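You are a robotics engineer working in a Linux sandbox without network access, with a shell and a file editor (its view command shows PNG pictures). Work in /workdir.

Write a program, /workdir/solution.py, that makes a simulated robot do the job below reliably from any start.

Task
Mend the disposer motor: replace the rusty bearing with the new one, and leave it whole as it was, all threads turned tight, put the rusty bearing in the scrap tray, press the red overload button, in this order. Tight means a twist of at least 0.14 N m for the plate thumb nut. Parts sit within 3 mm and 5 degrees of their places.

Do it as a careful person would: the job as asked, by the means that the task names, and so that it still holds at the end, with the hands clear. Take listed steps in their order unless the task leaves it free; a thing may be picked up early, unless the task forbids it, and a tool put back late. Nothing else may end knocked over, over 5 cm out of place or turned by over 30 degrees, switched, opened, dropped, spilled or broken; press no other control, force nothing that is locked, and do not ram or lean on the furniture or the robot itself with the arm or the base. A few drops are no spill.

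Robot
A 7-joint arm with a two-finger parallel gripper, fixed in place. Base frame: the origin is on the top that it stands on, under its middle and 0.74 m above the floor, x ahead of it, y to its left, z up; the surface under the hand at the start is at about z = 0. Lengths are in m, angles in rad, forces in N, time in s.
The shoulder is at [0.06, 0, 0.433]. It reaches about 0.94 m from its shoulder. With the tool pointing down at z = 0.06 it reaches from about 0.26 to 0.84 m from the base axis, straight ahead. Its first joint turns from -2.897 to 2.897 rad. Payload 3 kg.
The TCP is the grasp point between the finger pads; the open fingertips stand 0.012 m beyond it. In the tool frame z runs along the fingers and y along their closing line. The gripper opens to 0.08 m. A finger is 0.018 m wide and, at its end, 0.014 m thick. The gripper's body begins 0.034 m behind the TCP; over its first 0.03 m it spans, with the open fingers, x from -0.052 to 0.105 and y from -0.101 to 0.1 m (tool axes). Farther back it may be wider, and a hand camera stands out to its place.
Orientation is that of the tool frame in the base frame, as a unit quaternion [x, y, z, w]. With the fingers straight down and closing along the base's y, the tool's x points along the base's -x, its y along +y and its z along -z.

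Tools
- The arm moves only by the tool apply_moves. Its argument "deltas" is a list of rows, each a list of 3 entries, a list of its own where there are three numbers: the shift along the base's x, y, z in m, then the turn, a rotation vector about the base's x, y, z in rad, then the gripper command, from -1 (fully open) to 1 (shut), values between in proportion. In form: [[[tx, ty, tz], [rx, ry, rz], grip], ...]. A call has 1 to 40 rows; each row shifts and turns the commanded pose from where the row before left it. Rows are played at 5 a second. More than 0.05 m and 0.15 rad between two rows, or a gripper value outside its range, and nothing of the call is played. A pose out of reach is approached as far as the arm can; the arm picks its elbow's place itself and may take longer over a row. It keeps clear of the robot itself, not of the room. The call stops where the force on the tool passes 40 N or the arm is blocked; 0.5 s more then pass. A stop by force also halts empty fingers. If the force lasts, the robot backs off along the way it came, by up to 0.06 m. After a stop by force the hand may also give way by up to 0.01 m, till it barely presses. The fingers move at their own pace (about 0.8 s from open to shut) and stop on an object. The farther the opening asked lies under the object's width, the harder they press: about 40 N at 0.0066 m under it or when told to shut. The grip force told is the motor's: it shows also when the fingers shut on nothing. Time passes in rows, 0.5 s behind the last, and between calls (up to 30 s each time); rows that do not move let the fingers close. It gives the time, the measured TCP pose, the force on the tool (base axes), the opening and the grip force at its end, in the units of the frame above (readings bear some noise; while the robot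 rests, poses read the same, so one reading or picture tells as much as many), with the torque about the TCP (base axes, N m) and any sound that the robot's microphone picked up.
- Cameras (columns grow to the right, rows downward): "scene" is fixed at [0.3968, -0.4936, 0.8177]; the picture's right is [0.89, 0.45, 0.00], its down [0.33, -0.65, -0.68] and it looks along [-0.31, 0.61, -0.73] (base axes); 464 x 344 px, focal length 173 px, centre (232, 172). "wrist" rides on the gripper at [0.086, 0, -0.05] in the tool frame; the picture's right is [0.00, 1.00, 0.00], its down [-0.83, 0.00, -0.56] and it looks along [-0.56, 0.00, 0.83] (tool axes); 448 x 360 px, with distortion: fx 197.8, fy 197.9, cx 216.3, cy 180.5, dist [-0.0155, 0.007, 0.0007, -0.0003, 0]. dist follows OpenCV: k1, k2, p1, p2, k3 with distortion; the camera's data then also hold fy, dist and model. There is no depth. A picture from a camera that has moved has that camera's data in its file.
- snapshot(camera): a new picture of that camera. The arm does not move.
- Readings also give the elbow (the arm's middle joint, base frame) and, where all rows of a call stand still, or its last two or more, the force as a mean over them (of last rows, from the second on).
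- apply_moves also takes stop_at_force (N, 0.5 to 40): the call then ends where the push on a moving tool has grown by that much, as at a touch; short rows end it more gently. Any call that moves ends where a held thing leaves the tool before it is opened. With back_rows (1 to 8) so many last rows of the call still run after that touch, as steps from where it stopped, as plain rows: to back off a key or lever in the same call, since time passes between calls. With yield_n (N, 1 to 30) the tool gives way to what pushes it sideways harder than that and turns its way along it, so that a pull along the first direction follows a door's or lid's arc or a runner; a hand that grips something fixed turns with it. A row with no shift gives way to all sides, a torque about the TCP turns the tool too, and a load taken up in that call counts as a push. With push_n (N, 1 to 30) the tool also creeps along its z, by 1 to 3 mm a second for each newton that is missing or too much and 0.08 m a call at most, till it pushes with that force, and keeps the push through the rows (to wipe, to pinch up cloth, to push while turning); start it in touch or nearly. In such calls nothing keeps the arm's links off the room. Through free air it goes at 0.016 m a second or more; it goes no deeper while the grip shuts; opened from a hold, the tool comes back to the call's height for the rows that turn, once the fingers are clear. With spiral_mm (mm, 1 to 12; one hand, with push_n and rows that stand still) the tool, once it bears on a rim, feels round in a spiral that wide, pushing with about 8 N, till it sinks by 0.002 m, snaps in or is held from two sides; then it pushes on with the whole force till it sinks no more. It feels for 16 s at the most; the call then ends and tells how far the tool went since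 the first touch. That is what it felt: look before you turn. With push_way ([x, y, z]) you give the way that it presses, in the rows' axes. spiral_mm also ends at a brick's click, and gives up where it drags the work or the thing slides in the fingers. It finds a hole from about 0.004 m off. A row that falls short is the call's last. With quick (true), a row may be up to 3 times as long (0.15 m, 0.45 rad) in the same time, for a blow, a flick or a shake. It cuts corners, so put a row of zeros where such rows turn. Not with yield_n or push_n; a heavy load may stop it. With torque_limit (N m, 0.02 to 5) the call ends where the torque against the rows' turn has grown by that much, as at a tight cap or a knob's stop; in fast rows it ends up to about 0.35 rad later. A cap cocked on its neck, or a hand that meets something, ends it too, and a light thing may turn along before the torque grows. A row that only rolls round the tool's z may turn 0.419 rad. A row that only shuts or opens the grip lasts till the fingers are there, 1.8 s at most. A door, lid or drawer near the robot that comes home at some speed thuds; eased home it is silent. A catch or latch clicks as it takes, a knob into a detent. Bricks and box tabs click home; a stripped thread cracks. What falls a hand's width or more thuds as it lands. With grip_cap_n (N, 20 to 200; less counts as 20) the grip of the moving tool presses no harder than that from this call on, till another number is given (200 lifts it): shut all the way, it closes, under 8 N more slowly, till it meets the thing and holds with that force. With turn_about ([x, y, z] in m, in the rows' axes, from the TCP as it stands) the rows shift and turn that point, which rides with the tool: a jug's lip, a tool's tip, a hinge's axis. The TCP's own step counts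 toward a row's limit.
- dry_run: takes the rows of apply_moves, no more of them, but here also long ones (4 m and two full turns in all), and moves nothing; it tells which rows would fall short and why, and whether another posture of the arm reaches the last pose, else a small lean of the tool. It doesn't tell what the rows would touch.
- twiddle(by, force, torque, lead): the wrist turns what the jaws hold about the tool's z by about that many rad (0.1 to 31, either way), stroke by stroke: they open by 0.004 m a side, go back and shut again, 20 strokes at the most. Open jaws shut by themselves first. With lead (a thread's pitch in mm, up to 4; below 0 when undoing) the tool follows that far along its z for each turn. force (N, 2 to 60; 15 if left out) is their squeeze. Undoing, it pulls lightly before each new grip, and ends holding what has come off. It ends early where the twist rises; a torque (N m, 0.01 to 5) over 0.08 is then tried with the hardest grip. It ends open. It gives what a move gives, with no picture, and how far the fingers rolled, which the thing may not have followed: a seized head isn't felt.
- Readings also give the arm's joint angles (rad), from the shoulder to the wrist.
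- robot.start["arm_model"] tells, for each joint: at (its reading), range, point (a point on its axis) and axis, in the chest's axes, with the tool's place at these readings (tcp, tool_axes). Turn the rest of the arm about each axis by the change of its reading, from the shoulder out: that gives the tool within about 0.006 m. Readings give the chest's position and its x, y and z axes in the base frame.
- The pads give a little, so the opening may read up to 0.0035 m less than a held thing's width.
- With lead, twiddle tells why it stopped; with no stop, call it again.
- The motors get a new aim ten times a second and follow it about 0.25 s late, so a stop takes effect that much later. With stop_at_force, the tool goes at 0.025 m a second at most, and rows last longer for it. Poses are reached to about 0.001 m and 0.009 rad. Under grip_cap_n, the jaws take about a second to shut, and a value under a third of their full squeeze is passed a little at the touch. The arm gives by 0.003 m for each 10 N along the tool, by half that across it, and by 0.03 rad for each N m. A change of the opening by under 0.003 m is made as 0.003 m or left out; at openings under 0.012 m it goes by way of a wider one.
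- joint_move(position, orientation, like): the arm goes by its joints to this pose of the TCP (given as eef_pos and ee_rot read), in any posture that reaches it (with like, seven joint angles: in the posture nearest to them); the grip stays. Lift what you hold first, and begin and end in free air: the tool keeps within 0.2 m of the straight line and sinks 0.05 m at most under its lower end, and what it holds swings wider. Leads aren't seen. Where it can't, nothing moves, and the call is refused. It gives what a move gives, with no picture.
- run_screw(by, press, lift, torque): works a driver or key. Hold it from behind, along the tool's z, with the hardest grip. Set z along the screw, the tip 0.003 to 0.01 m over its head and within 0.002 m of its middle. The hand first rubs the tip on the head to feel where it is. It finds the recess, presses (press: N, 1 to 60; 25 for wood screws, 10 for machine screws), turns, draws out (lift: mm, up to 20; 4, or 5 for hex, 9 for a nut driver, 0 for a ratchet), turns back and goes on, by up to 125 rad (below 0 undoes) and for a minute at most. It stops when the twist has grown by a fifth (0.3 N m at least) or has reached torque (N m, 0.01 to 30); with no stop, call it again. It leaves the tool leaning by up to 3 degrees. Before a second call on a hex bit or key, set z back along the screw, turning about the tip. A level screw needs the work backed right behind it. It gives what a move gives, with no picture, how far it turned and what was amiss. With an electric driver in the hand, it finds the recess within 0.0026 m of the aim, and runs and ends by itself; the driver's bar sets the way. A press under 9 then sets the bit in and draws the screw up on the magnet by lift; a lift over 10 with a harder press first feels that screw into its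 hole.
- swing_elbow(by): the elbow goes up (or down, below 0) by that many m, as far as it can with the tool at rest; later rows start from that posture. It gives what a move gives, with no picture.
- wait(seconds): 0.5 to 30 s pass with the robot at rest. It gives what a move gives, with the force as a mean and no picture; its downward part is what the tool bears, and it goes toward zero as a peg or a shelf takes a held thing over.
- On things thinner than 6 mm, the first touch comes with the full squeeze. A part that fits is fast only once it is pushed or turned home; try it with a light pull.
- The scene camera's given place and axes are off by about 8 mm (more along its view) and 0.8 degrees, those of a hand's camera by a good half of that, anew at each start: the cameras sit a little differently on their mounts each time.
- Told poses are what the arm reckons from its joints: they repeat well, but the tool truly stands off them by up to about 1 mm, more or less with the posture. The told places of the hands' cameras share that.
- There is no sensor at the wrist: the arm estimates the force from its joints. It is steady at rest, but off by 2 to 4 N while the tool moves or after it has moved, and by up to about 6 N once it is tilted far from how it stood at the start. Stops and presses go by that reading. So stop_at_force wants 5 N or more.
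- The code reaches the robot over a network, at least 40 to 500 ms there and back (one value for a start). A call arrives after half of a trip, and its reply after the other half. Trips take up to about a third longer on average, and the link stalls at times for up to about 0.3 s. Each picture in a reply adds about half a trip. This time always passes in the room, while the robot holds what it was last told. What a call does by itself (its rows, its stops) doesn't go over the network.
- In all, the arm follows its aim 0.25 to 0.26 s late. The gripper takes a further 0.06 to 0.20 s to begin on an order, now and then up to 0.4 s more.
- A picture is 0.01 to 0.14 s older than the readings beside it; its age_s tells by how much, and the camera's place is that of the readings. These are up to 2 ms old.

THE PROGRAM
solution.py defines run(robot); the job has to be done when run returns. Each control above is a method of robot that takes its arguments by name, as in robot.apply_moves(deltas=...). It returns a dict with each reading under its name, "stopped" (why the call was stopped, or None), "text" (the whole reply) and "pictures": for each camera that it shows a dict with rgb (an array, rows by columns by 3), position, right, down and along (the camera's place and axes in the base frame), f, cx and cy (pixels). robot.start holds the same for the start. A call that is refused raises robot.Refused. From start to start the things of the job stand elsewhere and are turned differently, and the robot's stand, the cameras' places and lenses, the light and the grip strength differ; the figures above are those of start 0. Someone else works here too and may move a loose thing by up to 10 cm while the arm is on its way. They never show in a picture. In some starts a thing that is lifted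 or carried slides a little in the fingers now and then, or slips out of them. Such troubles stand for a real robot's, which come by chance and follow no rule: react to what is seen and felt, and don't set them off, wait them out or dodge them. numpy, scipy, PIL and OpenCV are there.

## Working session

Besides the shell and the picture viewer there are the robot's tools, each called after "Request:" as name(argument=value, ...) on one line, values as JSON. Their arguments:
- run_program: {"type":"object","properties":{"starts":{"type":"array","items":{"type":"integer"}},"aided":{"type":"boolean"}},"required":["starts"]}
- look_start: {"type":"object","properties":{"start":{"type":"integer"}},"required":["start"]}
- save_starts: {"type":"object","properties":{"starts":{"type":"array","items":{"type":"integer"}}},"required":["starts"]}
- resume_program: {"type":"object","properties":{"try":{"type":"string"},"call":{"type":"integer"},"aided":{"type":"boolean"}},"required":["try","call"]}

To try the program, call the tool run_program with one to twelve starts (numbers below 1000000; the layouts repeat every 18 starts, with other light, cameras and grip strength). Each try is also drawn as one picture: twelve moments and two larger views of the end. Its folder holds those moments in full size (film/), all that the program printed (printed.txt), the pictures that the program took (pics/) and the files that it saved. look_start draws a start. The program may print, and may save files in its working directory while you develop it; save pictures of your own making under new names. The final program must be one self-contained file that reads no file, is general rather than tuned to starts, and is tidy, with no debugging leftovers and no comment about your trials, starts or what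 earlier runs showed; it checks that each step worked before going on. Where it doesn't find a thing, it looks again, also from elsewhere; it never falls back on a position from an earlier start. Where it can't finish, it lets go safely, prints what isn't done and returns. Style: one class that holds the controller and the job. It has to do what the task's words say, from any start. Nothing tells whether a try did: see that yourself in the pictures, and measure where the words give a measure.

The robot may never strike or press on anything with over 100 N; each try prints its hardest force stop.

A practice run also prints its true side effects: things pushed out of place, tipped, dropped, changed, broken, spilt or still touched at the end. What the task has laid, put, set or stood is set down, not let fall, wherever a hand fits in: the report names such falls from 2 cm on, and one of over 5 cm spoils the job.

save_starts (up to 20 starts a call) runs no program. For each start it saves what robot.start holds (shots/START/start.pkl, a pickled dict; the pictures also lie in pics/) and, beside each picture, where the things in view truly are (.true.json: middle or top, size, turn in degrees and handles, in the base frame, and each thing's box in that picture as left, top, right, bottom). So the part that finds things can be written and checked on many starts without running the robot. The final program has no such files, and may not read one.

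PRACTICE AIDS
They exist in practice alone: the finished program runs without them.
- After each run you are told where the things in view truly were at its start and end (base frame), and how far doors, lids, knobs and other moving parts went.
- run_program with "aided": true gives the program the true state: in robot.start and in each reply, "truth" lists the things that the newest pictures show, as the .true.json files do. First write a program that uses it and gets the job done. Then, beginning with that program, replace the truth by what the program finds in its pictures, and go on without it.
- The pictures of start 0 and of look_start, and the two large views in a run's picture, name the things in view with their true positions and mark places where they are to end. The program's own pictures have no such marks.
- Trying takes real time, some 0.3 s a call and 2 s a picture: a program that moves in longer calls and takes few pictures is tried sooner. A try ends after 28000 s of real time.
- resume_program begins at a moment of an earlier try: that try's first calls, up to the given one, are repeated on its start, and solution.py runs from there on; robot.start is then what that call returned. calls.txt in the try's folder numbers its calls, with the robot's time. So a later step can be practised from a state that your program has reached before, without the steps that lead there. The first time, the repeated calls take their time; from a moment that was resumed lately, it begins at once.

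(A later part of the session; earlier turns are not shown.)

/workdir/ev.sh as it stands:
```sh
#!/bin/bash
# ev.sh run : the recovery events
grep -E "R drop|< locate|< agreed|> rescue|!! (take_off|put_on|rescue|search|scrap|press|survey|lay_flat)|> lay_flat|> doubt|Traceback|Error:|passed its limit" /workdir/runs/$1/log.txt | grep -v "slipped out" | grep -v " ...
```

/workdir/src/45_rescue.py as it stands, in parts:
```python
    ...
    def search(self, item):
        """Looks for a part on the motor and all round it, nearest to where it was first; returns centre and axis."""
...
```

Request:
run_program(starts=[1,3,5,7,8,9,10,12,13,15,16,17], aided=true)

```text
start 1: the program ran to its end; ended at 1949 s after 960 calls; force stops 0; side effects: pressed on leaflet shelves with the arm or base; picture: runs/028_start1/film.png
truly, at the start (base frame, m): jammed disposer motor middle [0.46, 0.064, 0.083], turned -6.0 degrees; new bearing middle [0.256, 0.088, 0.01], turned 1.0 degrees; motor end plate middle [0.46, 0.064, 0.16], turned -6.0 degrees; plate thumb nut middle [0.391, 0.071, 0.16], turned -6.0 degrees; plate thumb nut middle [0.528, 0.057, 0.16], turned -6.0 degrees; jam scrap top [0.665, 0.113, 0.004], turned -21.0 degrees; red overload button middle [0.484, 0.009, 0.153], slid to -0.0 (shut 0.0, open 0.004)
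truly, at the end (base frame, m): jammed disposer motor middle [0.459, 0.064, 0.083], turned -6.0 degrees; motor end plate middle [0.46, 0.064, 0.16], turned -6.0 degrees; plate thumb nut middle [0.391, 0.072, 0.16], turned 30.0 degrees; plate thumb nut middle [0.528, 0.056, 0.16], turned -122.0 degrees; rusty bearing middle [0.665, 0.112, 0.01], turned 22.0 degrees; jam scrap top [0.665, 0.113, 0.004], turned -21.0 degrees; red overload button middle [0.483, 0.009, 0.153], slid to -0.0 (shut 0.0, open 0.004); scrap tray middle [0.665, 0.113, 0.011], turned -21.0 degrees; spare bearing tray middle [0.256, 0.088, 0.006], turned 1.0 degrees
truly, parts that move: red overload button slides from 0 (shut) to 4 (open) mm: -0 at the start, -0 to 3.9 on the way, -0 at the end
all well

start 3: the program ran to its end; ended at 843 s after 595 calls; force stops 0; side effects: jam bearing is still touched; picture: runs/028_start3/film.png
truly, at the start (base frame, m): jammed disposer motor middle [0.48, 0.222, 0.083], turned -4.0 degrees; new bearing middle [0.219, 0.144, 0.01], turned 2.0 degrees; motor end plate middle [0.48, 0.222, 0.16], turned -4.0 degrees; plate thumb nut middle [0.411, 0.226, 0.16], turned -4.0 degrees; plate thumb nut middle [0.549, 0.217, 0.16], turned -4.0 degrees; jam scrap top [0.713, 0.228, 0.004], turned -20.0 degrees; red overload button middle [0.507, 0.168, 0.153], slid to -0.0 (shut 0.0, open 0.004)
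truly, at the end (base frame, m): jammed disposer motor middle [0.48, 0.222, 0.083], turned -4.0 degrees; new bearing middle [0.345, 0.214, 0.206], turned -17.0 degrees; motor end plate middle [0.544, 0.014, 0.01], turned 52.0 degrees; plate thumb nut middle [0.417, 0.013, 0.006], turned 72.0 degrees; rusty bearing middle [0.656, 0.069, 0.006], turned -63.0 degrees; jam scrap top [0.713, 0.228, 0.004], turned -20.0 degrees; spare bearing tray middle [0.219, 0.144, 0.006], turned 2.0 degrees; blue work t-shirt middle [0.352, 0.477, 0.04], its own corners (two of the hem, then the upper outer ends) [[0.342, 0.36, 0.002], [0.333, 0.488, 0.002], [0.456, 0.376, 0.002], [0.281, 0.404, 0.001]], the middle of its top edge [0.376, 0.611, 0.005], 13% lying open; scrap tray middle [0.713, 0.228, 0.011], turned -20.0 degrees
truly, parts that move: red overload button slides from 0 (shut) to 4 (open) mm: -0 at the start, -0 to -0 on the way, -0 at the end
on bearing the hand finds no way down to the place

start 5: the program ran to its end; ended at 594 s after 290 calls; force stops 0; side effects: none; picture: runs/028_start5/film.png
truly, at the start (base frame, m): jammed disposer motor middle [0.251, 0.47, 0.083], turned 54.0 degrees; new bearing middle [0.061, 0.25, 0.01], turned 56.0 degrees; motor end plate middle [0.251, 0.47, 0.16], turned 54.0 degrees; plate thumb nut middle [0.211, 0.414, 0.16], turned 54.0 degrees; plate thumb nut middle [0.292, 0.526, 0.16], turned 54.0 degrees; jam scrap top [0.419, 0.623, 0.004], turned 36.0 degrees; red overload button middle [0.311, 0.464, 0.153], slid to -0.0 (shut 0.0, open 0.004)
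truly, at the end (base frame, m): jammed disposer motor middle [0.251, 0.47, 0.083], turned 54.0 degrees; new bearing middle [0.061, 0.25, 0.01], turned 56.0 degrees; motor end plate middle [0.251, 0.47, 0.16], turned 54.0 degrees; plate thumb nut middle [0.271, 0.38, 0.024], turned -17.0 degrees; plate thumb nut middle [0.292, 0.526, 0.16], turned 54.0 degrees; jam scrap top [0.419, 0.623, 0.004], turned 36.0 degrees; red overload button middle [0.311, 0.464, 0.153], slid to -0.0 (shut 0.0, open 0.004); scrap tray middle [0.419, 0.623, 0.011], turned 36.0 degrees
truly, parts that move: red overload button slides from 0 (shut) to 4 (open) mm: -0 at the start, -0 to -0 on the way, -0 at the end
EXC Enough()

start 7: the program ran to its end; ended at 2288 s after 1133 calls; force stops 0; side effects: none; picture: runs/028_start7/film.png
truly, at the start (base frame, m): jammed disposer motor middle [0.505, 0.115, 0.083], turned -5.0 degrees; new bearing middle [0.284, 0.132, 0.01], turned -34.0 degrees; motor end plate middle [0.505, 0.115, 0.16], turned -5.0 degrees; plate thumb nut middle [0.436, 0.12, 0.16], turned -5.0 degrees; plate thumb nut middle [0.574, 0.109, 0.16], turned -5.0 degrees; jam scrap top [0.779, 0.049, 0.004], turned 31.0 degrees; red overload button middle [0.531, 0.06, 0.153], slid to -0.0 (shut 0.0, open 0.004)
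truly, at the end (base frame, m): jammed disposer motor middle [0.505, 0.114, 0.083], turned -4.0 degrees; motor end plate middle [0.506, 0.114, 0.16], turned -4.0 degrees; plate thumb nut middle [0.436, 0.119, 0.16], turned 35.0 degrees; plate thumb nut middle [0.574, 0.108, 0.16], turned 88.0 degrees; rusty bearing middle [0.779, 0.051, 0.01], turned -67.0 degrees; jam scrap top [0.779, 0.049, 0.004], turned 31.0 degrees; red overload button middle [0.531, 0.06, 0.153], slid to -0.0 (shut 0.0, open 0.004); scrap tray middle [0.779, 0.049, 0.011], turned 31.0 degrees; spare bearing tray middle [0.284, 0.132, 0.006], turned -34.0 degrees; disposer motor leaflet middle [0.751, 0.354, 0.133], turned -4.0 degrees; blue work t-shirt middle [0.402, 0.377, 0.04], its own corners (two of the hem, then the upper outer ends) [[0.392, 0.26, 0.002], [0.383, 0.388, 0.002], [0.506, 0.276, 0.002], [0.331, 0.304, 0.001]], the middle of its top edge [0.426, 0.51, 0.005], 13% lying open
truly, parts that move: red overload button slides from 0 (shut) to 4 (open) mm: -0 at the start, -0 to 4 on the way, -0 at the end
all well

start 8: the program ran to its end; ended at 1583 s after 801 calls; force stops 1, the hardest at 40 N; side effects: jam worn was dropped, not set down; rusty bearing was let fall 19 cm into its place; picture: runs/028_start8/film.png
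truly, at the start (base frame, m): jammed disposer motor middle [0.523, 0.099, 0.083], turned -55.0 degrees; new bearing middle [0.239, 0.109, 0.01], turned -17.0 degrees; motor end plate middle [0.523, 0.099, 0.16], turned -55.0 degrees; plate thumb nut middle [0.483, 0.155, 0.16], turned -55.0 degrees; plate thumb nut middle [0.563, 0.043, 0.16], turned -55.0 degrees; jam scrap top [0.753, 0.209, 0.004], turned 5.0 degrees; red overload button middle [0.498, 0.044, 0.153], slid to -0.0 (shut 0.0, open 0.004)
truly, at the end (base frame, m): jammed disposer motor middle [0.523, 0.098, 0.083], turned -55.0 degrees; new bearing middle [0.523, 0.098, 0.132], turned 172.0 degrees; bronze collar middle [0.522, 0.099, 0.143], turned 9.0 degrees; motor end plate middle [0.651, -0.105, 0.016], turned 57.0 degrees; plate thumb nut middle [0.587, -0.091, 0.006], turned -92.0 degrees; plate thumb nut middle [0.526, -0.102, 0.006], turned -150.0 degrees; jam scrap top [0.758, 0.206, 0.004], turned 4.0 degrees; red overload button middle [0.497, 0.044, 0.153], slid to -0.0 (shut 0.0, open 0.004); spare bearing tray middle [0.239, 0.109, 0.006], turned -17.0 degrees; scrap tray middle [0.758, 0.206, 0.011], turned 4.0 degrees; blue work t-shirt middle [0.402, 0.427, 0.04], its own corners (two of the hem, then the upper outer ends) [[0.392, 0.31, 0.002], [0.383, 0.438, 0.002], [0.506, 0.326, 0.002], [0.331, 0.354, 0.001]], the middle of its top edge [0.426, 0.56, 0.005], 13% lying open
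truly, parts that move: red overload button slides from 0 (shut) to 4 (open) mm: -0 at the start, -0 to -0 on the way, -0 at the end
EXC Enough()

start 9: the program ran to its end; ended at 563 s after 289 calls; force stops 0; side effects: jam nut0 on the floor; picture: runs/028_start9/film.png
truly, at the start (base frame, m): jammed disposer motor middle [0.411, -0.142, 0.083], turned -64.0 degrees; new bearing middle [0.3, 0.056, 0.01], turned -16.0 degrees; motor end plate middle [0.411, -0.142, 0.16], turned -64.0 degrees; plate thumb nut middle [0.381, -0.08, 0.16], turned -64.0 degrees; plate thumb nut middle [0.442, -0.203, 0.16], turned -64.0 degrees; jam scrap top [0.627, -0.295, 0.004], turned -14.0 degrees; red overload button middle [0.378, -0.191, 0.153], slid to -0.0 (shut 0.0, open 0.004)
truly, at the end (base frame, m): jammed disposer motor middle [0.411, -0.141, 0.083], turned -64.0 degrees; new bearing middle [0.3, 0.056, 0.01], turned -16.0 degrees; motor end plate middle [0.411, -0.141, 0.16], turned -64.0 degrees; plate thumb nut middle [0.442, -0.203, 0.16], turned -64.0 degrees; jam scrap top [0.627, -0.295, 0.004], turned -14.0 degrees; red overload button middle [0.378, -0.191, 0.153], slid to -0.0 (shut 0.0, open 0.004); scrap tray middle [0.627, -0.295, 0.011], turned -14.0 degrees; disposer motor leaflet middle [0.818, -0.159, 0.133], turned -49.0 degrees; blue work t-shirt middle [0.551, 0.124, 0.04], its own corners (two of the hem, then the upper outer ends) [[0.461, 0.048, 0.002], [0.545, 0.145, 0.002], [0.553, -0.021, 0.002], [0.449, 0.122, 0.001]], the middle of its top edge [0.662, 0.202, 0.005], 13% lying open; spare bearing tray middle [0.3, 0.056, 0.006], turned -16.0 degrees
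truly, parts that move: red overload button slides from 0 (shut) to 4 (open) mm: -0 at the start, -0 to -0 on the way, -0 at the end
EXC Enough()

start 10: the program ran to its end; ended at 1095 s after 527 calls; force stops 0; side effects: none; picture: runs/028_start10/film.png
truly, at the start (base frame, m): jammed disposer motor middle [0.399, 0.15, 0.083], turned -6.0 degrees; new bearing middle [0.204, 0.156, 0.01], turned -4.0 degrees; motor end plate middle [0.399, 0.15, 0.16], turned -6.0 degrees; plate thumb nut middle [0.33, 0.157, 0.16], turned -6.0 degrees; plate thumb nut middle [0.467, 0.143, 0.16], turned -6.0 degrees; jam scrap top [0.629, 0.212, 0.004], turned -47.0 degrees; red overload button middle [0.423, 0.095, 0.153], slid to -0.0 (shut 0.0, open 0.004)
truly, at the end (base frame, m): jammed disposer motor middle [0.399, 0.15, 0.083], turned -6.0 degrees; new bearing middle [0.271, 0.23, 0.006], turned -8.0 degrees; motor end plate middle [0.582, 0.03, 0.01], turned 52.0 degrees; plate thumb nut middle [0.479, -0.051, 0.006], turned 120.0 degrees; plate thumb nut middle [0.541, -0.092, 0.006], turned -104.0 degrees; rusty bearing middle [0.406, -0.066, 0.006], turned -88.0 degrees; jam scrap top [0.629, 0.212, 0.004], turned -47.0 degrees; red overload button middle [0.423, 0.095, 0.153], slid to -0.0 (shut 0.0, open 0.004); spare bearing tray middle [0.209, 0.162, 0.006], turned -4.0 degrees; scrap tray middle [0.629, 0.212, 0.011], turned -47.0 degrees
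truly, parts that move: red overload button slides from 0 (shut) to 4 (open) mm: -0 at the start, -0 to -0 on the way, -0 at the end
EXC Enough()

start 12: the program ran to its end; ended at 1858 s after 974 calls; force stops 0; side effects: none; picture: runs/028_start12/film.png
truly, at the start (base frame, m): jammed disposer motor middle [0.493, 0.15, 0.083], turned -37.0 degrees; new bearing middle [0.204, 0.082, 0.01], turned -17.0 degrees; motor end plate middle [0.493, 0.15, 0.16], turned -37.0 degrees; plate thumb nut middle [0.438, 0.191, 0.16], turned -37.0 degrees; plate thumb nut middle [0.548, 0.108, 0.16], turned -37.0 degrees; jam scrap top [0.77, 0.13, 0.004], turned 36.0 degrees; red overload button middle [0.486, 0.09, 0.153], slid to -0.0 (shut 0.0, open 0.004)
truly, at the end (base frame, m): jammed disposer motor middle [0.493, 0.149, 0.083], turned -37.0 degrees; motor end plate middle [0.493, 0.149, 0.16], turned -37.0 degrees; plate thumb nut middle [0.438, 0.191, 0.16], turned -106.0 degrees; plate thumb nut middle [0.548, 0.107, 0.16], turned 0.0 degrees; rusty bearing middle [0.771, 0.13, 0.01], turned -86.0 degrees; jam scrap top [0.77, 0.13, 0.004], turned 36.0 degrees; red overload button middle [0.485, 0.09, 0.153], slid to -0.0 (shut 0.0, open 0.004); spare bearing tray middle [0.204, 0.082, 0.006], turned -17.0 degrees; scrap tray middle [0.77, 0.13, 0.011], turned 36.0 degrees
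truly, parts that move: red overload button slides from 0 (shut) to 4 (open) mm: -0 at the start, -0 to 4 on the way, -0 at the end
all well

start 13: the program ran to its end; ended at 1860 s after 763 calls; force stops 0; side effects: none; picture: runs/028_start13/film.png
truly, at the start (base frame, m): jammed disposer motor middle [0.407, 0.145, 0.083], turned 2.0 degrees; new bearing middle [0.198, 0.175, 0.01], turned 3.0 degrees; motor end plate middle [0.407, 0.145, 0.16], turned 2.0 degrees; plate thumb nut middle [0.338, 0.143, 0.16], turned 2.0 degrees; plate thumb nut middle [0.476, 0.148, 0.16], turned 2.0 degrees; jam scrap top [0.65, 0.169, 0.004], turned 8.0 degrees; red overload button middle [0.438, 0.095, 0.153], slid to -0.0 (shut 0.0, open 0.004); grinding chamber leaflet middle [0.465, 0.579, 0.813], turned 0.0 degrees
truly, at the end (base frame, m): jammed disposer motor middle [0.406, 0.145, 0.083], turned 2.0 degrees; new bearing middle [0.407, 0.145, 0.132], turned 23.0 degrees; bronze collar middle [0.407, 0.145, 0.143], turned 103.0 degrees; motor end plate middle [0.506, 0.096, 0.081], turned 67.0 degrees; plate thumb nut middle [0.424, -0.01, 0.006], turned -74.0 degrees; plate thumb nut middle [0.465, -0.025, 0.006], turned -142.0 degrees; rusty bearing middle [0.503, -0.077, 0.006], turned -81.0 degrees; jam scrap top [0.65, 0.169, 0.004], turned 8.0 degrees; red overload button middle [0.438, 0.094, 0.153], slid to -0.0 (shut 0.0, open 0.004); scrap tray middle [0.65, 0.169, 0.011], turned 8.0 degrees
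truly, parts that move: red overload button slides from 0 (shut) to 4 (open) mm: -0 at the start, -0 to -0 on the way, -0 at the end
EXC Enough()

start 15: the program ran to its end; ended at 1015 s after 601 calls; force stops 0; side effects: jam worn was dropped, not set down; rusty bearing was let fall 20 cm into its place; picture: runs/028_start15/film.png
truly, at the start (base frame, m): jammed disposer motor middle [0.563, 0.109, 0.083], turned 44.0 degrees; new bearing middle [0.299, 0.119, 0.01], turned 27.0 degrees; motor end plate middle [0.563, 0.109, 0.16], turned 44.0 degrees; plate thumb nut middle [0.514, 0.061, 0.16], turned 44.0 degrees; plate thumb nut middle [0.613, 0.157, 0.16], turned 44.0 degrees; jam scrap top [0.793, 0.153, 0.004], turned 19.0 degrees; blue work t-shirt middle [0.402, 0.427, 0.04], its own corners (two of the hem, then the upper outer ends) [[0.392, 0.31, 0.002], [0.383, 0.438, 0.002], [0.506, 0.326, 0.002], [0.331, 0.354, 0.001]], the middle of its top edge [0.426, 0.56, 0.005], 13% lying open
truly, at the end (base frame, m): jammed disposer motor middle [0.563, 0.109, 0.083], turned 44.0 degrees; new bearing middle [0.564, 0.109, 0.132], turned -154.0 degrees; bronze collar middle [0.563, 0.109, 0.143], turned 162.0 degrees; motor end plate middle [0.387, -0.073, 0.01], turned -128.0 degrees; rusty bearing middle [0.667, -0.074, 0.006], turned 122.0 degrees; jam scrap top [0.793, 0.153, 0.004], turned 19.0 degrees; red overload button middle [0.621, 0.092, 0.153], slid to -0.0 (shut 0.0, open 0.004); spare bearing tray middle [0.299, 0.119, 0.006], turned 27.0 degrees; scrap tray middle [0.793, 0.153, 0.011], turned 19.0 degrees
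truly, parts that move: red overload button slides from 0 (shut) to 4 (open) mm: -0 at the start, -0 to -0 on the way, -0 at the end
on plate the hand finds no way down to the place

start 16: the program ran to its end; ended at 1412 s after 741 calls; force stops 0; side effects: none; picture: runs/028_start16/film.png
truly, at the start (base frame, m): jammed disposer motor middle [0.173, 0.391, 0.083], turned 48.0 degrees; new bearing middle [-0.028, 0.307, 0.01], turned 62.0 degrees; motor end plate middle [0.173, 0.391, 0.16], turned 48.0 degrees; plate thumb nut middle [0.127, 0.34, 0.16], turned 48.0 degrees; plate thumb nut middle [0.219, 0.442, 0.16], turned 48.0 degrees; jam scrap top [0.326, 0.572, 0.004], turned 31.0 degrees; red overload button middle [0.232, 0.378, 0.153], slid to -0.0 (shut 0.0, open 0.004)
truly, at the end (base frame, m): jammed disposer motor middle [0.174, 0.391, 0.083], turned 48.0 degrees; new bearing middle [0.174, 0.39, 0.132], turned -57.0 degrees; bronze collar middle [0.222, 0.34, 0.125], turned 42.0 degrees; motor end plate middle [0.398, 0.431, 0.01], turned 103.0 degrees; plate thumb nut middle [0.355, 0.311, 0.006], turned 33.0 degrees; plate thumb nut middle [0.423, 0.31, 0.006], turned -90.0 degrees; rusty bearing middle [0.387, 0.249, 0.006], turned -38.0 degrees; jam scrap top [0.326, 0.572, 0.004], turned 31.0 degrees; red overload button middle [0.232, 0.378, 0.153], slid to -0.0 (shut 0.0, open 0.004); spare bearing tray middle [-0.028, 0.307, 0.006], turned 62.0 degrees; blue work t-shirt middle [-0.124, 0.551, 0.04], its own corners (two of the hem, then the upper outer ends) [[-0.048, 0.461, 0.002], [-0.145, 0.545, 0.002], [0.02, 0.553, 0.002], [-0.122, 0.449, 0.001]], the middle of its top edge [-0.202, 0.662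, 0.005], 13% lying open; scrap tray middle [0.326, 0.572, 0.011], turned 31.0 degrees; disposer motor leaflet middle [0.152, 0.787, 0.133], turned 38.0 degrees
truly, parts that move: red overload button slides from 0 (shut) to 4 (open) mm: -0 at the start, -0 to -0 on the way, -0 at the end
EXC Enough()

start 17: the program ran to its end; ended at 1753 s after 923 calls; force stops 0; side effects: none; picture: runs/028_start17/film.png
truly, at the start (base frame, m): jammed disposer motor middle [0.52, 0.153, 0.083], turned -31.0 degrees; new bearing middle [0.297, 0.208, 0.01], turned 5.0 degrees; motor end plate middle [0.52, 0.153, 0.16], turned -31.0 degrees; plate thumb nut middle [0.461, 0.188, 0.16], turned -31.0 degrees; plate thumb nut middle [0.579, 0.117, 0.16], turned -31.0 degrees; jam scrap top [0.745, 0.098, 0.004], turned 4.0 degrees; red overload button middle [0.519, 0.093, 0.153], slid to -0.0 (shut 0.0, open 0.004)
truly, at the end (base frame, m): jammed disposer motor middle [0.521, 0.152, 0.083], turned -31.0 degrees; motor end plate middle [0.521, 0.152, 0.16], turned -31.0 degrees; plate thumb nut middle [0.462, 0.188, 0.16], turned 160.0 degrees; plate thumb nut middle [0.58, 0.116, 0.16], turned -31.0 degrees; rusty bearing middle [0.745, 0.098, 0.01], turned -58.0 degrees; jam scrap top [0.745, 0.098, 0.004], turned 4.0 degrees; red overload button middle [0.519, 0.092, 0.153], slid to -0.0 (shut 0.0, open 0.004); scrap tray middle [0.745, 0.098, 0.011], turned 4.0 degrees; spare bearing tray middle [0.297, 0.208, 0.006], turned 5.0 degrees
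truly, parts that move: red overload button slides from 0 (shut) to 4 (open) mm: -0 at the start, -0 to 4 on the way, -0 at the end
all well
```

```bash
cd /workdir && cat > t32.py <<'E'
import re,glob,sys
for f in sorted(glob.glob(f'runs/{sys.argv[1]}_*/log.txt'),key=lambda f:int(re.search(r'start(\d+)',f).group(1))):
    T=open(f).read(); o=[]
    for seg in re.split(r'R step [^\n]*\n',T):
        d=re.findall(r'R drop ([a-z ]+) ([0-9.]+)',seg); real=len(re.findall('left the tool',seg))-len(d)
        if d or real>0: o.append('%s@%s:%dL/%dR%s'%(''.join(w[0] for w in d[0][0].split()) if d else '-',d[0][1][1:] if d else '',seg.count('< agreed'),seg.count('> rescue'),'+slip'*max(real,0)))
    print(re.search(r'start(\d+)',f).group(1),*o,'FAIL'*('R step press None' not in T))
E
python3 t32.py 028; for r in 3 5 10 15; do echo "== $r"; ./ev.sh 028_start$r 2000 | tail -2 | sed -e "s/!! rescue ('the [a-z ]* could not be lifted')/MISS/g" -e 's/A0\.[0-9]* //g' -e "s/('the hand finds no way down to the place')/NOWAY/g" | cut -c1-620; done
```

```text
1 nn@.212:2L/0R c@.043:3L/1R rb@.019:10L/1R nb@.043:12L/1R c@.174:1L/0R p@.065:3L/1R fn@.186:1L/0R 
3 nn@.161:2L/0R c@.021:5L/2R nb@.094:9L/1R FAIL
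5 nn@.082:27L/5R FAIL
7 nn@.13:14L/3R c@.019:2L/1R nb@.19:3L/1R c@.017:13L/2R p@.17:3L/1R fn@.192:1L/0R 
8 nn@.09:2L/0R -@:1L/0R+slip -@:2L/1R+slip c@.094:3L/1R rb@.249:1L/0R nb@.036:13L/3R c@.143:2L/1R p@.115:25L/2R FAIL
9 nn@.087:27L/2R FAIL
10 nn@.216:2L/0R c@.016:2L/1R nb@.151:26L/5R FAIL
12 nn@.077:3L/1R c@.099:2L/1R rb@.025:10L/1R nb@.161:1L/0R c@.05:2L/1R p@.051:2L/1R fn@.154:2L/1R 
13 nn@.156:2L/0R -@:1L/0R+slip c@.049:2L/1R nb@.187:21L/1R c@.133:2L/1R p@.069:25L/4R FAIL
15 nn@.17:2L/0R c@.043:3L/1R rb@.211:1L/0R nb@.225:4L/1R c@.149:2L/1R p@.097:10L/7R FAIL
16 nn@.13:3L/1R c@.092:3L/1R rb@.034:2L/1R nb@.06:20L/2R+slip c@.057:26L/2R FAIL
17 nn@.144:4L/2R c@.022:2L/1R rb@.154:2L/1R nb@.024:2L/1R c@.023:2L/1R p@.171:2L/1R fn@.155:1L/0R 
== 3
 drop new bearing 0.094 L0.16,z0.144,a0.14 A1.26 L0.31,z0.011,a0.91 L0.49,z0.016,a0.67 L0.10,z0.023,a0.00 L0.07,z0.020,a0.39 L0.27,z0.018,a0.22 L0.25,z0.027,a0.13 L0.63,z0.015,a0.66 L0.31,z0.008,a0.97 RESC LAY !! lay_flat NOWAY LAY !! lay_flat NOWAY LAY !! lay_flat NOWAY LAY !! lay_flat NOWAY LAY !! lay_flat NOWAY LAY !! lay_flat NOWAY LAY !! lay_flat NOWAY 

== 5
 drop near nut 0.082 L0.23,z0.177,a0.79 L0.69,z0.024,a0.97 RESC !! rescue NOWAY L0.21,z0.178,a0.80 L0.54,z0.024,a0.98 RESC !! rescue NOWAY L0.21,z0.176,a0.98 L0.43,z0.024,a0.97 A1.32 L0.42,z0.042,a0.98 A1.56 L0.46,z0.023,a0.97 L0.20,z0.180,a0.97 L0.12,z0.022,a0.98 L0.50,z0.173,a0.99 RESC MISS L0.21,z0.178,a0.80 L0.11,z0.162,a0.01 L0.53,z0.173,a0.99 RESC MISS L0.21,z0.177,a0.81 L0.10,z0.162,a0.01 L0.48,z0.178,a0.81 L0.42,z0.173,a0.99 L0.14,z0.021,a0.99 L0.46,z0.023,a0.99 L0.46,z0.023,a0.97 L0.11,z0.184,a0.90 L0.50,z0.025,a0.99 RESC !! rescue NOWAY L0.22,z0.176,a0.98 L0.35,z0.023,a0.97 A1.32 L0.43,z0.041,a0.98 !! s

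== 10
 drop new bearing 0.151 A2.93 RESC MISS A2.94 RESC MISS A2.91 RESC MISS A2.85 L0.31,z0.013,a0.86 L0.19,z0.003,a0.99 A1.95 L0.29,z0.005,a0.99 A2.90 L0.08,z0.016,a0.07 L0.21,z0.030,a0.23 L0.23,z0.011,a0.95 L0.18,z0.143,a0.22 A2.96 L0.30,z0.012,a0.89 A2.97 L0.30,z0.010,a0.90 RESC MISS A2.84 L0.31,z0.013,a0.87 L0.18,z0.147,a0.50 A2.90 L0.09,z0.015,a0.10 A1.90 L0.28,z0.005,a0.99 L0.21,z0.033,a0.41 L0.22,z0.011,a0.95 L0.17,z0.143,a0.21 A2.97 L0.29,z0.011,a0.89 A2.99 L0.30,z0.011,a0.90 RESC MISS A2.83 L0.31,z0.013,a0.87 L0.17,z0.150,a0.49 A1.91 L0.29,z0.006,a0.99 A2.90 L0.08,z0.023,a0.24 L0.20,z0.033,a0.40 !! search Eno

== 15
 drop plate 0.097 L0.37,z0.018,a0.99 L0.26,z0.136,a0.74 L0.39,z0.095,a0.00 L0.50,z0.100,a0.01 RESC MISS L0.61,z0.111,a0.80 RESC !! rescue NOWAY L0.73,z0.058,a0.74 RESC !! rescue NOWAY L0.70,z0.066,a0.67 RESC !! rescue NOWAY L0.70,z0.069,a0.64 RESC !! rescue NOWAY L0.61,z0.059,a0.74 RESC !! rescue NOWAY L0.58,z0.044,a0.89 RESC !! rescue NOWAY 
```

```bash
cd /workdir && grep -n "stopped\|blocked\|out of reach" runs/028_start1/log.txt | grep -v "changed by as much\|swing\|torque asked\|left the tool" | sed -E 's/ j=/ j/' | cut -c1-260 | head; grep -n -B1 "f=\[[^]]*[1-9][0-9]\.[0-9]" runs/028_start1/log.txt | grep "f=\[[^]]*[1-9][0-9]\.[0-9]" | grep -v "stop_at\|push_n" | cut -c1-200 | head; cat runs/028_start1/printed.txt | head -5; grep -o "leaflet[^}]*" shots/1/pics/*.true.json | head -3 | cut -c1-300
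```

```text
560: #390 apply t=806 n=7  p=[0.3783 0.2092 0.2493] f=[3.3,2.4,1.2] tz=0.08 gap=0.08 j[-1.2,-0.7,1.8,2.3,0.6,1.4,-0.5] the forearm leant on something, up to 176 N hardest press of base, trunk or arm so far: 176 N stopped in row 4: the arm was blocked (forearm 
562: #392 apply t=809 n=6  p=[0.4376 0.2352 0.2490] f=[4.0,3.1,1.2] tz=-0.06 gap=0.08 j[-1.5,-0.7,2.0,2.1,0.5,1.4,-0.4] the forearm leant on something, up to 142 N hardest press of base, trunk or arm so far: 176 N stopped in row 4: the arm was blocked (forearm
1046:  #687 apply t=1372 n=3 {'push_n': 6,'spiral_mm': 2} p=[0.3909 0.0716 0.1730] f=[0.8,1.3,-0.1] tz=0.06 gap=0.021 j[-0.2,0.1,0.4,2.9,-0.2,0.2,-1.1] the tool went since the first touch: [-0.0019, 0.0027, -0.0054] hardest press of base, trunk or arm so far: 
1088:  #728 apply t=1458 n=2  p=[0.3901 0.0712 0.1706] f=[-5.2,-3.0,10.3] tz=-0.05 gap=0.0208 j=[-0.3,0.1,0.5,2.9,-0.3,0.2,-2.7] hardest press of base, trunk or arm so far: 176 N
1100:  #740 apply t=1484 n=2  p=[0.3912 0.0714 0.1698] f=[-3.6,2.1,11.3] tz=-0.16 gap=0.0206 j=[-0.4,0.1,0.5,2.9,-0.3,0.2,-2.7] hardest press of base, trunk or arm so far: 176 N
all well
```

```bash
cd /workdir && awk '/> lay_flat/{n++} n>=2' runs/028_start3/log.txt | tail -n +1 | grep -n "" | awk '/lay_flat/{k++} k>=1' | tail -60 | head -14 | cut -c1-220; echo; grep -B14 -m1 "!! lay_flat" runs/028_start3/log.txt | cut -c1-200 | head -3; awk '/R drop new bearing/{p=1} p' runs/028_start3/log.txt | awk '/> rescue/{p=1} p' | grep -v dry | head -14 | cut -c1-220
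```

```text
145:#544 swing t=831 n=0 {'by': 0.2} p=[0.3461 0.2155 0.2157] f=[0.7,0.7,-1.1] tz=-0.13 gap=0.0333 j=[-2.1,-0.2,2.9,2.4,2.8,-0.4,-2.0] out of reach, approached as far as the arm can: row 1
146:> lay_flat
147: #545 apply t=832 n=7  p=[0.3451 0.2155 0.2155] f=[0.5,1.1,-1.6] tz=-0.11 gap=0.0333 j=[-2.1,-0.2,2.9,2.4,2.8,-0.4,-2.0] out of reach, approached as far as the arm can: row 1 (row 1: joint 3, 5 at its end (1 is at th
148: #546 dry would fall short: row 1, 2, 3, 4, 5, 6, 7, 8, 9, 15 (row 1: joint 3, 5 at its end (1 is at the shoulder); shor
149: #547 dry would fall short: row 1, 2, 3, 4, 5, 6, 7, 8, 9, 10 (row 1: joint 3, 5 at its end (1 is at the shoulder); shor
150: #548 dry would fall short: row 1, 2, 3, 4, 5, 6, 7, 8, 10, 19 (row 1: joint 3, 5 at its end (1 is at the shoulder); sho
151: #549 dry would fall short: row 1, 2, 3, 4, 5, 6, 7, 8, 9, 10 (row 1: joint 3, 5 at its end (1 is at the shoulder); shor
152: #550 dry would fall short: row 1, 2, 3, 4, 5, 6, 8, 15 (row 1: joint 3, 5 at its end (1 is at the shoulder); short by 0
153: #551 dry would fall short: row 1, 2, 3, 4, 5, 7, 16 (row 1: joint 3, 5 at its end (1 is at the shoulder); short by 0.01
154: #552 dry would fall short: row 1, 2, 3, 4, 5, 6, 7, 8, 15 (row 1: joint 3, 5 at its end (1 is at the shoulder); short b
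155: #553 dry would fall short: row 1, 2, 3, 4, 5, 6, 7, 8 (row 1: joint 3, 5 at its end (1 is at the shoulder); short by 0.
156: #554 dry would fall short: row 1, 2, 3, 4, 5, 6, 7, 8, 9, 10, 11 (row 1: joint 3, 5 at its end (1 is at the shoulder); 
157: #555 dry would fall short: row 1, 2, 3, 4, 5, 6, 7, 8, 9, 10, 11 (row 1: joint 3, 5 at its end (1 is at the shoulder); 
158: #556 dry would fall short: row 1, 2, 3, 4, 5, 6, 7, 8, 10, 12, 14 (row 1: joint 3, 5 at its end (1 is at the shoulder);

 #427 dry would fall short: row 1, 2, 3, 4, 5, 6, 7, 8, 9, 10, 11 (row 1: joint 3, 5 at its end (1 is at the shoulder); 
 #428 dry would fall short: row 1, 2, 3, 4, 5, 6, 7, 8, 9, 10, 11 (row 1: joint 3, 5 at its end (1 is at the shoulder); 
 #429 dry would fall short: row 1, 2, 3, 4, 5, 6, 7, 8, 9, 11 (row 1: joint 3, 5 at its end (1 is at the shoulder); shor
> rescue {name:new bearing,pose:[0.3765 0.2163 0.0099 0.0000 0.0000 0.0000],lost:True,misses:()} [0.3765 0.2163 0.0154] [-0.7462 0.0451 0.6642]
 #405 apply t=772 n=3  p=[0.3483 0.0819 0.2144] f=[-1.0,-1.6,-1.9] tz=0.13 gap=0.0488 j=[-1.3,-0.7,1.7,2.6,0.6,1.2,-0.5]
 #407 apply t=775 n=10  p=[0.3491 0.2181 0.2147] f=[-0.3,0.2,-1.8] tz=-0.15 gap=0.0488 j=[-0.8,-0.6,2.0,2.7,1.9,-0.0,-0.5]
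 #409 apply t=782 n=6 {'stop_at_force': 15} p=[0.3493 0.2176 0.0620] f=[0.8,0.3,-0.6] tz=-0.25 gap=0.0488 j=[-0.9,-1.2,2.4,2.5,2.4,0.3,-0.6]
 < go_down [0.3494 0.2174 0.0627 -0.0429 -0.5500]
 #410 apply t=784 n=3  p=[0.3493 0.2176 0.0621] f=[0.8,0.2,-0.6] tz=-0.24 gap=0.0488 j=[-0.9,-1.2,2.4,2.5,2.4,0.3,-0.6]
 #411 apply t=788 n=17 {'stop_at_force': 8} p=[0.3722 0.2162 0.0256] f=[-2.5,0.2,-0.7] tz=-0.21 gap=0.0488 j=[-1.0,-1.4,2.4,2.4,2.5,0.4,-0.6] stopped in row 17: the force on the tool changed by as much as was asked; the 
 #412 apply t=790 n=4  p=[0.3723 0.2161 0.0256] f=[-1.8,0.2,-0.7] tz=-0.18 gap=0.0333 j=[-1.0,-1.4,2.4,2.4,2.5,0.4,-0.6]
 #413 apply t=793 n=12 {'stop_at_force': 15} p=[0.3502 0.2179 0.0629] f=[2.0,1.2,-3.1] tz=-0.34 gap=0.0333 j=[-0.9,-1.2,2.3,2.5,2.4,0.3,-0.6]
 #414 apply t=796 n=11  p=[0.3496 0.2171 0.2157] f=[-0.2,0.3,-0.8] tz=-0.13 gap=0.0333 j=[-0.8,-0.6,2.0,2.7,2.0,-0.0,-0.6]
> lay_flat
 #415 apply t=798 n=10  p=[0.3487 0.2170 0.2158] f=[0.1,0.0,-1.3] tz=-0.06 gap=0.0333 j=[-2.1,-0.2,2.9,2.4,2.8,-0.4,-2.0] out of reach, approached as far as the arm can: row 4 (row 4: joint 3, 5 at its end (1 is at the s
 !! go_down RuntimeError('the hand finds no way down to the place')
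 !! lay_flat RuntimeError('the hand finds no way down to the place')
```

```bash
cd /workdir && sed -n 528,575p runs/028_start1/log.txt | grep -v "snap\|sightings\|agreed" | sed -E 's/ f=.* j=/ j=/' | cut -c1-150; python3 - <<'E'
import re,glob,numpy as np
for R in ('024','025','027','028'):
    o=[]
    for f in sorted(glob.glob(f'/workdir/runs/{R}_*/log.txt')):
        T=open(f).read(); J=np.array([[float(x) for x in m.split(',')] for m in re.findall(r' j=\[([^]]*)\]',T)])
        o.append('%s:%.1f%s'%(re.search(r'start(\d+)',f).group(1),np.abs(J[:,2]).max(),'!'*('leant' in T)))
    print(R,*o)
E
```

```text
  #371 apply t=756 n=13  p=[0.3471 0.1301 0.2153] j=[-0.8,-0.8,1.5,2.9,1.2,0.8,-2.9]
 #372 apply t=758 n=4  p=[0.4225 0.0859 0.2145] j=[-1.2,-0.8,1.6,2.7,1.2,0.8,-2.7]
 #373 apply t=760 n=4  p=[0.4224 0.0860 0.2144] j=[-1.2,-0.8,1.6,2.7,1.2,0.8,-2.7]
 R drop new bearing 0.043
 #374 apply t=762 n=6  p=[0.4224 0.0860 0.2143] j=[-1.2,-0.8,1.6,2.7,1.2,0.8,-2.7]
 !! put_on RuntimeError('the new bearing slipped out of the fingers')
#375 apply t=764 n=3  p=[0.4224 0.0860 0.2143] j=[-1.2,-0.8,1.6,2.7,1.2,0.8,-2.7]
#376 swing t=766 n=0 {'by': 0.2} p=[0.4222 0.0860 0.2145] j=[-1.2,-0.2,1.5,2.8,0.6,0.4,-2.3] out of reach, approached as far as the arm can: row 1
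> search {name:new bearing,pose:[0.4224 0.0860 0.2143 0.0000 0.0000 0.0000],lost:True,misses:()}
 #377 apply t=768 n=3  p=[0.4222 0.0859 0.2144] j=[-1.2,-0.2,1.5,2.8,0.6,0.4,-2.3]
 #378 apply t=772 n=16  p=[0.4719 0.1143 0.2144] j=[-1.7,-0.9,1.9,2.2,0.7,1.4,-0.6]
 #380 apply t=774 n=4  p=[0.5530 0.0779 0.2146] j=[-2.0,-1.0,2.0,1.9,0.7,1.6,-0.5]
 #382 apply t=776 n=4  p=[0.4871 0.0189 0.2147] j=[-1.9,-0.9,1.9,2.2,0.8,1.5,-0.6]
 < locate (0.4939,[0.4384 0.0657 0.1294],[-0.8450 0.2593 0.4678])
 #384 apply t=789 n=9  p=[0.2971 0.2307 0.2499] j=[-0.8,-0.8,1.6,2.5,0.7,1.4,-0.6]
 #386 apply t=791 n=4  p=[0.3850 0.1915 0.2497] j=[-1.2,-0.8,1.7,2.3,0.7,1.4,-0.6]
 #388 apply t=793 n=3  p=[0.3265 0.1384 0.2505] j=[-1.0,-0.8,1.5,2.6,0.7,1.4,-0.6]
 < locate (0.3185,[0.3062 0.0521 0.0106],[-0.1204 0.4150 0.9018])
 #390 apply t=806 n=7  p=[0.3783 0.2092 0.2493] j=[-1.2,-0.7,1.8,2.3,0.6,1.4,-0.5] the forearm leant on something, up to 176 N hardest press of base, 
 #392 apply t=809 n=6  p=[0.4376 0.2352 0.2490] j=[-1.5,-0.7,2.0,2.1,0.5,1.4,-0.4] the forearm leant on something, up to 142 N hardest press of base, 
 #394 apply t=811 n=3  p=[0.4837 0.2278 0.2500] j=[-1.6,-0.8,2.0,2.0,0.6,1.5,-0.4] hardest press of base, trunk or arm so far: 176 N
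 < locate (0.2683,[0.4848 0.2787 0.0075],[-0.2161 -0.0746 0.9735])
 #396 apply t=824 n=8  p=[0.3596 0.0145 0.2499] j=[-1.4,-0.6,1.5,2.6,0.5,1.3,-0.5] hardest press of base, trunk or arm so far: 176 N
 #398 apply t=826 n=3  p=[0.3878 -0.0244 0.2496] j=[-1.7,-0.6,1.6,2.5,0.5,1.3,-0.5] hardest press of base, trunk or arm so far: 176 N
 #400 apply t=828 n=4  p=[0.3428 -0.0995 0.2498] j=[-1.8,-0.6,1.5,2.6,0.5,1.3,-0.5] hardest press of base, trunk or arm so far: 176 N
024 37:2.5 38:1.6 39:2.7 42:1.1 43:2.6 44:2.7 45:2.5 46:2.6 47:2.9 49:2.5 52:2.0 53:1.0
025 37:0.5 42:0.9 45:0.5 46:0.8 47:1.2 49:0.6
027 0:2.9 1:1.0 10:2.8 11:2.9 14:2.8! 2:1.2 3:2.8 4:1.6 5:0.9 6:1.2 7:0.9 8:2.6
028 1:2.5! 10:2.5 12:2.7 13:2.5 15:2.6 16:1.3 17:0.9 3:2.9 5:0.6 7:2.9 8:2.8 9:0.9
```

```bash
cd /workdir && cat > t33.py <<'E'
import re,sys,numpy as np
def elbow(j):
    from scipy.spatial.transform import Rotation as R
    r=R.from_euler('ZYZ',j[:3]); return r.apply([0.0825,0,0.316])+[0.06,0,0.433]
def rows(run):
    step=''
    for l in open(f'/workdir/runs/{run}/log.txt'):
        m=re.match(r' *> (\w+)(.{0,22})',l)
        if m: step=m.group(1)+m.group(2)[:14]*(m.group(1) in('put_on','take_off'))
        m=re.search(r'#(\d+) (\w+).* p=\[([^]]*)\].* j=\[([^]]*)\]',l)
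        if m:
            p=np.array(m.group(3).split(),float); j=np.array(m.group(4).split(','),float); e=elbow(j)
            a=np.arctan2(p[1],p[0]-.06); side=(e[:2]-[.06,0])@[-np.sin(a),np.cos(a)]
            yield int(m.group(1)),m.group(2),step,p,j,e,side
if __name__=='__main__':
    last=None
    for n,k,step,p,j,e,side in rows(sys.argv[1]):
        if last is None or abs(side-last)>.035 or k=='swing':
            print(n,k,step,p.round(2),j.tolist(),'elbow',e.round(2),'side %.2f'%side); last=side
E
python3 t33.py 024_start37 | head -24; python3 - <<'E'
import glob,sys
sys.path.insert(0,'/workdir')
from t33 import *
for R in ('024','027','028'):
    o=[]
    for d in sorted(glob.glob(f'/workdir/runs/{R}_*')):
        L=list(rows(d.split('/')[-1])); s=max(L,key=lambda r:abs(r[6])); o.append('%s:%.2f/%d'%(d.split('start')[1],s[6],sum(abs(r[6])>.15 for r in L)))
    print(R,*o)
E
```

```text
1 apply survey [0.48 0.17 0.4 ] [0.3, -0.2, 0.0, 2.4, 0.0, 1.0, 0.4] elbow [0.08 0.01 0.76] side -0.00
110 apply unscrew [0.53 0.06 0.17] [-0.5, 0.4, 0.5, 2.5, -0.5, 0.4, -2.4] elbow [ 0.25 -0.06  0.7 ] side -0.08
112 apply unscrew [0.53 0.06 0.17] [0.3, 0.3, -0.1, 2.5, 0.1, 0.4, 0.8] elbow [0.23 0.04 0.71] side 0.02
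115 apply unscrew [0.53 0.06 0.17] [-0.5, 0.4, 0.5, 2.5, -0.5, 0.4, -2.4] elbow [ 0.25 -0.06  0.7 ] side -0.08
117 apply unscrew [0.53 0.06 0.17] [0.3, 0.3, -0.1, 2.5, 0.1, 0.4, 0.8] elbow [0.23 0.04 0.71] side 0.02
120 apply unscrew [0.53 0.06 0.17] [-0.5, 0.4, 0.5, 2.5, -0.5, 0.4, -2.5] elbow [ 0.25 -0.06  0.7 ] side -0.08
122 apply unscrew [0.53 0.06 0.17] [0.3, 0.3, -0.1, 2.5, 0.1, 0.4, 0.8] elbow [0.23 0.04 0.71] side 0.02
125 apply unscrew [0.53 0.06 0.17] [-0.5, 0.4, 0.5, 2.5, -0.5, 0.4, -2.5] elbow [ 0.25 -0.06  0.7 ] side -0.08
127 apply unscrew [0.53 0.06 0.17] [0.3, 0.3, -0.1, 2.5, 0.1, 0.4, 0.8] elbow [0.23 0.04 0.71] side 0.02
130 apply unscrew [0.53 0.06 0.17] [-0.5, 0.4, 0.5, 2.5, -0.5, 0.4, -2.5] elbow [ 0.25 -0.06  0.7 ] side -0.08
132 apply unscrew [0.53 0.06 0.17] [0.3, 0.3, -0.1, 2.5, 0.1, 0.4, 0.8] elbow [0.23 0.04 0.71] side 0.02
135 apply unscrew [0.53 0.06 0.17] [-0.5, 0.4, 0.5, 2.5, -0.5, 0.4, -2.5] elbow [ 0.25 -0.06  0.7 ] side -0.08
137 apply unscrew [0.53 0.06 0.17] [0.3, 0.3, -0.1, 2.5, 0.1, 0.4, 0.8] elbow [0.23 0.04 0.71] side 0.02
140 apply unscrew [0.53 0.06 0.17] [-0.5, 0.4, 0.5, 2.5, -0.5, 0.4, -2.5] elbow [ 0.25 -0.06  0.7 ] side -0.08
142 apply unscrew [0.53 0.06 0.17] [0.3, 0.3, -0.1, 2.5, 0.1, 0.4, 0.8] elbow [0.23 0.04 0.71] side 0.02
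145 apply unscrew [0.53 0.06 0.17] [-0.5, 0.4, 0.5, 2.5, -0.5, 0.4, -2.5] elbow [ 0.25 -0.06  0.7 ] side -0.08
147 apply unscrew [0.53 0.06 0.17] [0.3, 0.3, -0.1, 2.5, 0.1, 0.4, 0.8] elbow [0.23 0.04 0.71] side 0.02
150 apply unscrew [0.53 0.06 0.17] [-0.5, 0.4, 0.5, 2.5, -0.5, 0.4, -2.5] elbow [ 0.25 -0.06  0.7 ] side -0.08
152 apply unscrew [0.53 0.06 0.17] [0.3, 0.3, -0.1, 2.5, 0.1, 0.4, 0.8] elbow [0.23 0.04 0.71] side 0.02
155 apply unscrew [0.53 0.06 0.17] [-0.5, 0.4, 0.5, 2.5, -0.5, 0.4, -2.5] elbow [ 0.25 -0.06  0.7 ] side -0.08
157 apply unscrew [0.53 0.06 0.17] [0.3, 0.3, -0.1, 2.5, 0.1, 0.4, 0.8] elbow [0.23 0.04 0.71] side 0.02
160 apply unscrew [0.53 0.06 0.17] [-0.5, 0.3, 0.5, 2.5, -0.4, 0.4, -2.5] elbow [ 0.22 -0.04  0.71] side -0.06
162 apply unscrew [0.53 0.06 0.17] [0.3, 0.3, -0.2, 2.5, 0.1, 0.4, 0.8] elbow [0.23 0.03 0.71] side 0.01
165 apply unscrew [0.53 0.06 0.18] [-0.5, 0.3, 0.5, 2.5, -0.4, 0.4, -2.5] elbow [ 0.22 -0.04  0.71] side -0.06
024 37:0.31/208 38:-0.23/13 39:0.31/249 42:-0.16/26 43:0.25/136 44:0.32/224 45:0.31/166 46:0.28/60 47:0.23/82 49:0.28/93 52:-0.18/50 53:-0.11/0
027 0:0.25/212 1:-0.10/0 10:0.29/35 11:-0.21/9 14:0.27/78 2:-0.20/21 3:0.30/25 4:-0.25/52 5:-0.15/0 6:-0.19/27 7:-0.10/0 8:0.32/22
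028 1:0.31/86 10:0.29/23 12:-0.28/331 13:0.29/32 15:0.27/55 16:-0.22/3 17:-0.11/0 3:0.32/37 5:-0.08/0 7:0.26/249 8:0.32/120 9:-0.10/0
```

```bash
cd /workdir && python3 - <<'E'
import sys
sys.path.insert(0,'/workdir')
from t33 import *
for run in ('024_start37','024_start44'):
    last=0;k0=0
    for n,k,step,p,j,e,side in rows(run):
        if (abs(side-last)>.05 and max(abs(side),abs(last))>.11 and step not in('tighten','unscrew')) or k=='swing':
            print(n,k,step,p.round(2),j.tolist(),'z%.2f side %.2f'%(e[2],side)); k0+=1
            if k0>14: break
        if abs(side-last)>.05: last=side
    print()
E
python3 -c "
import pickle
s=pickle.load(open('/workdir/shots/0/start.pkl','rb'))
print([k for k in s]); print([j['range'] for j in s['arm_model']['joints']] if 'joints' in s['arm_model'] else s['arm_model'])"
```

```text
221 swing set_down [ 0.4  -0.14  0.22] [-1.2, -0.0, 0.8, 2.8, 0.1, 0.4, -1.0] z0.75 side -0.00
248 apply take_up [0.25 0.09 0.08] [-1.4, -0.7, 2.4, 2.9, 2.1, 0.5, -3.5] z0.64 side 0.23
253 apply close_on [0.26 0.09 0.02] [-1.2, -1.1, 2.5, 2.8, 2.3, 0.8, -3.4] z0.52 side 0.31
257 apply close_on [0.35 0.13 0.21] [-0.8, -0.8, 1.5, 2.9, 1.3, 0.8, -2.9] z0.66 side 0.24
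271 swing seated [0.46 0.06 0.21] [-1.6, -0.2, 1.8, 2.7, 0.4, 0.4, -2.1] z0.74 side 0.06
276 apply take_up [ 0.4  -0.15  0.08] [-2.5, -0.7, 2.4, 2.5, 1.6, 0.5, -2.0] z0.64 side 0.19
280 apply close_on [ 0.4  -0.15  0.03] [-2.4, -1.0, 2.4, 2.5, 1.8, 0.6, -2.1] z0.55 side 0.25
286 apply close_on [0.46 0.06 0.21] [-1.4, -0.5, 1.7, 2.6, 0.9, 0.6, -2.5] z0.71 side 0.16
300 swing seated [0.46 0.06 0.21] [-1.7, -0.1, 1.9, 2.7, 0.3, 0.4, -2.1] z0.74 side 0.03
301 apply put_on plate plate [0.46 0.06 0.22] [-1.4, -0.5, 1.7, 2.6, 0.9, 0.6, -0.4] z0.71 side 0.16
317 apply close_on [0.46 0.06 0.22] [-1.4, -0.8, 1.7, 2.6, 1.2, 0.8, -0.5] z0.65 side 0.24
330 swing seated [0.46 0.06 0.21] [-1.9, -0.1, 2.1, 2.7, 0.2, 0.4, 0.1] z0.74 side 0.03
335 apply take_up [ 0.55 -0.13  0.08] [-2.5, -0.9, 2.4, 2.2, 1.2, 0.6, -2.1] z0.58 side 0.19
475 swing seated [0.39 0.07 0.22] [-0.6, -0.2, 1.0, 2.9, 0.4, 0.4, -1.6] z0.75 side 0.06
583 swing seated [0.53 0.06 0.22] [-0.4, 0.2, 0.5, 2.5, -0.2, 0.5, -1.2] z0.73 side -0.03

243 apply take_up [0.24 0.11 0.08] [-1.2, -0.7, 2.4, 2.9, 2.1, 0.5, -3.6] z0.64 side 0.24
247 apply close_on [0.24 0.11 0.04] [-1.1, -1.0, 2.4, 2.8, 2.2, 0.7, -3.6] z0.55 side 0.29
252 apply close_on [0.33 0.16 0.22] [-0.6, -0.7, 1.5, 2.9, 1.2, 0.7, -3.0] z0.68 side 0.22
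266 swing seated [0.52 0.1  0.21] [-2.0, -0.3, 2.3, 2.5, 0.5, 0.5, -1.3] z0.72 side 0.08
271 apply take_up [ 0.44 -0.1   0.08] [-2.5, -0.7, 2.5, 2.5, 1.4, 0.4, -1.9] z0.63 side 0.17
276 apply close_on [ 0.44 -0.1   0.01] [-2.4, -1.0, 2.4, 2.4, 1.7, 0.6, -2.0] z0.55 side 0.22
295 swing seated [0.52 0.1  0.21] [-2.0, -0.3, 2.3, 2.5, 0.5, 0.5, -1.3] z0.72 side 0.08
302 apply take_up [ 0.69 -0.03  0.12] [-2.5, -1.0, 2.4, 1.8, 1.0, 0.8, -1.4] z0.55 side 0.15
325 swing seated [0.52 0.1  0.21] [-2.1, -0.3, 2.4, 2.5, 0.4, 0.5, -2.2] z0.72 side 0.07
330 apply take_up [ 0.59 -0.1   0.08] [-2.5, -0.9, 2.4, 2.1, 1.2, 0.7, -1.9] z0.58 side 0.17
340 apply close_on [0.48 0.16 0.21] [-1.3, -0.8, 1.8, 2.5, 1.1, 0.9, -1.0] z0.64 side 0.23
427 swing seated [0.48 0.16 0.22] [-1.8, -0.3, 2.2, 2.5, 0.5, 0.5, -0.6] z0.72 side 0.08
432 apply take_up [ 0.51 -0.11  0.08] [-2.5, -0.8, 2.4, 2.3, 1.2, 0.5, -1.7] z0.61 side 0.17
437 apply close_on [ 0.52 -0.11  0.01] [-2.4, -1.1, 2.4, 2.2, 1.5, 0.6, -1.8] z0.52 side 0.22
529 swing seated [0.56 0.04 0.21] [-2.3, -0.3, 2.4, 2.4, 0.4, 0.6, -0.8] z0.72 side 0.06

['stopped', 'text', 'clock', 'eef_pos', 'ee_rot', 'force', 'torque', 'finger_gap', 'gripper_force', 'joint angles', 'elbow', 'chest position', 'chest axes', 'pictures', 'arm_model']
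{'at': [0.69743, -0.34715, 0.04259, 2.28533, 0.01536, 1.20428, 0.73409], 'range': [[-2.86234, 2.86234], [-1.72788, 1.72788], [-2.86234, 2.86234], [0.10472, 3.03687], [-2.86234, 2.86234], [-0.57596, 3.12414], [-3.64774, 2.07694]], 'point': [[0.06, 0.0, 0.0], [0.06, 0.0, 0.0], [-0.0224, -0.0691, 0.2972], [0.0347, -0.0166, 0.3252], [0.3225, 0.2436, 0.2643], [0.3225, 0.2436, 0.2643], [0.3879, 0.3024, 0.1572]], 'axis': [[0.0, 0.0, 1.0], [-0.6423, 0.7665, 0.0], [-0.2608, -0.2186, 0.9403], [-0.6723, 0.7401, -0.0145], [0.6943, 0.6237, -0.3593], [-0.6683, 0.7439, -0.0001], [-0.0007, -0.0008, -1.0]], 'slides': [False, False, False, False, False, False, False], 'tcp': [0.3878, 0.3023, 0.0572], 'tool_axes': [[-1.0, 0.0022, 0.0007], [0.0022, 1.0, -0.0008], [-0.0007, -0.0008, -1.0]]}
```

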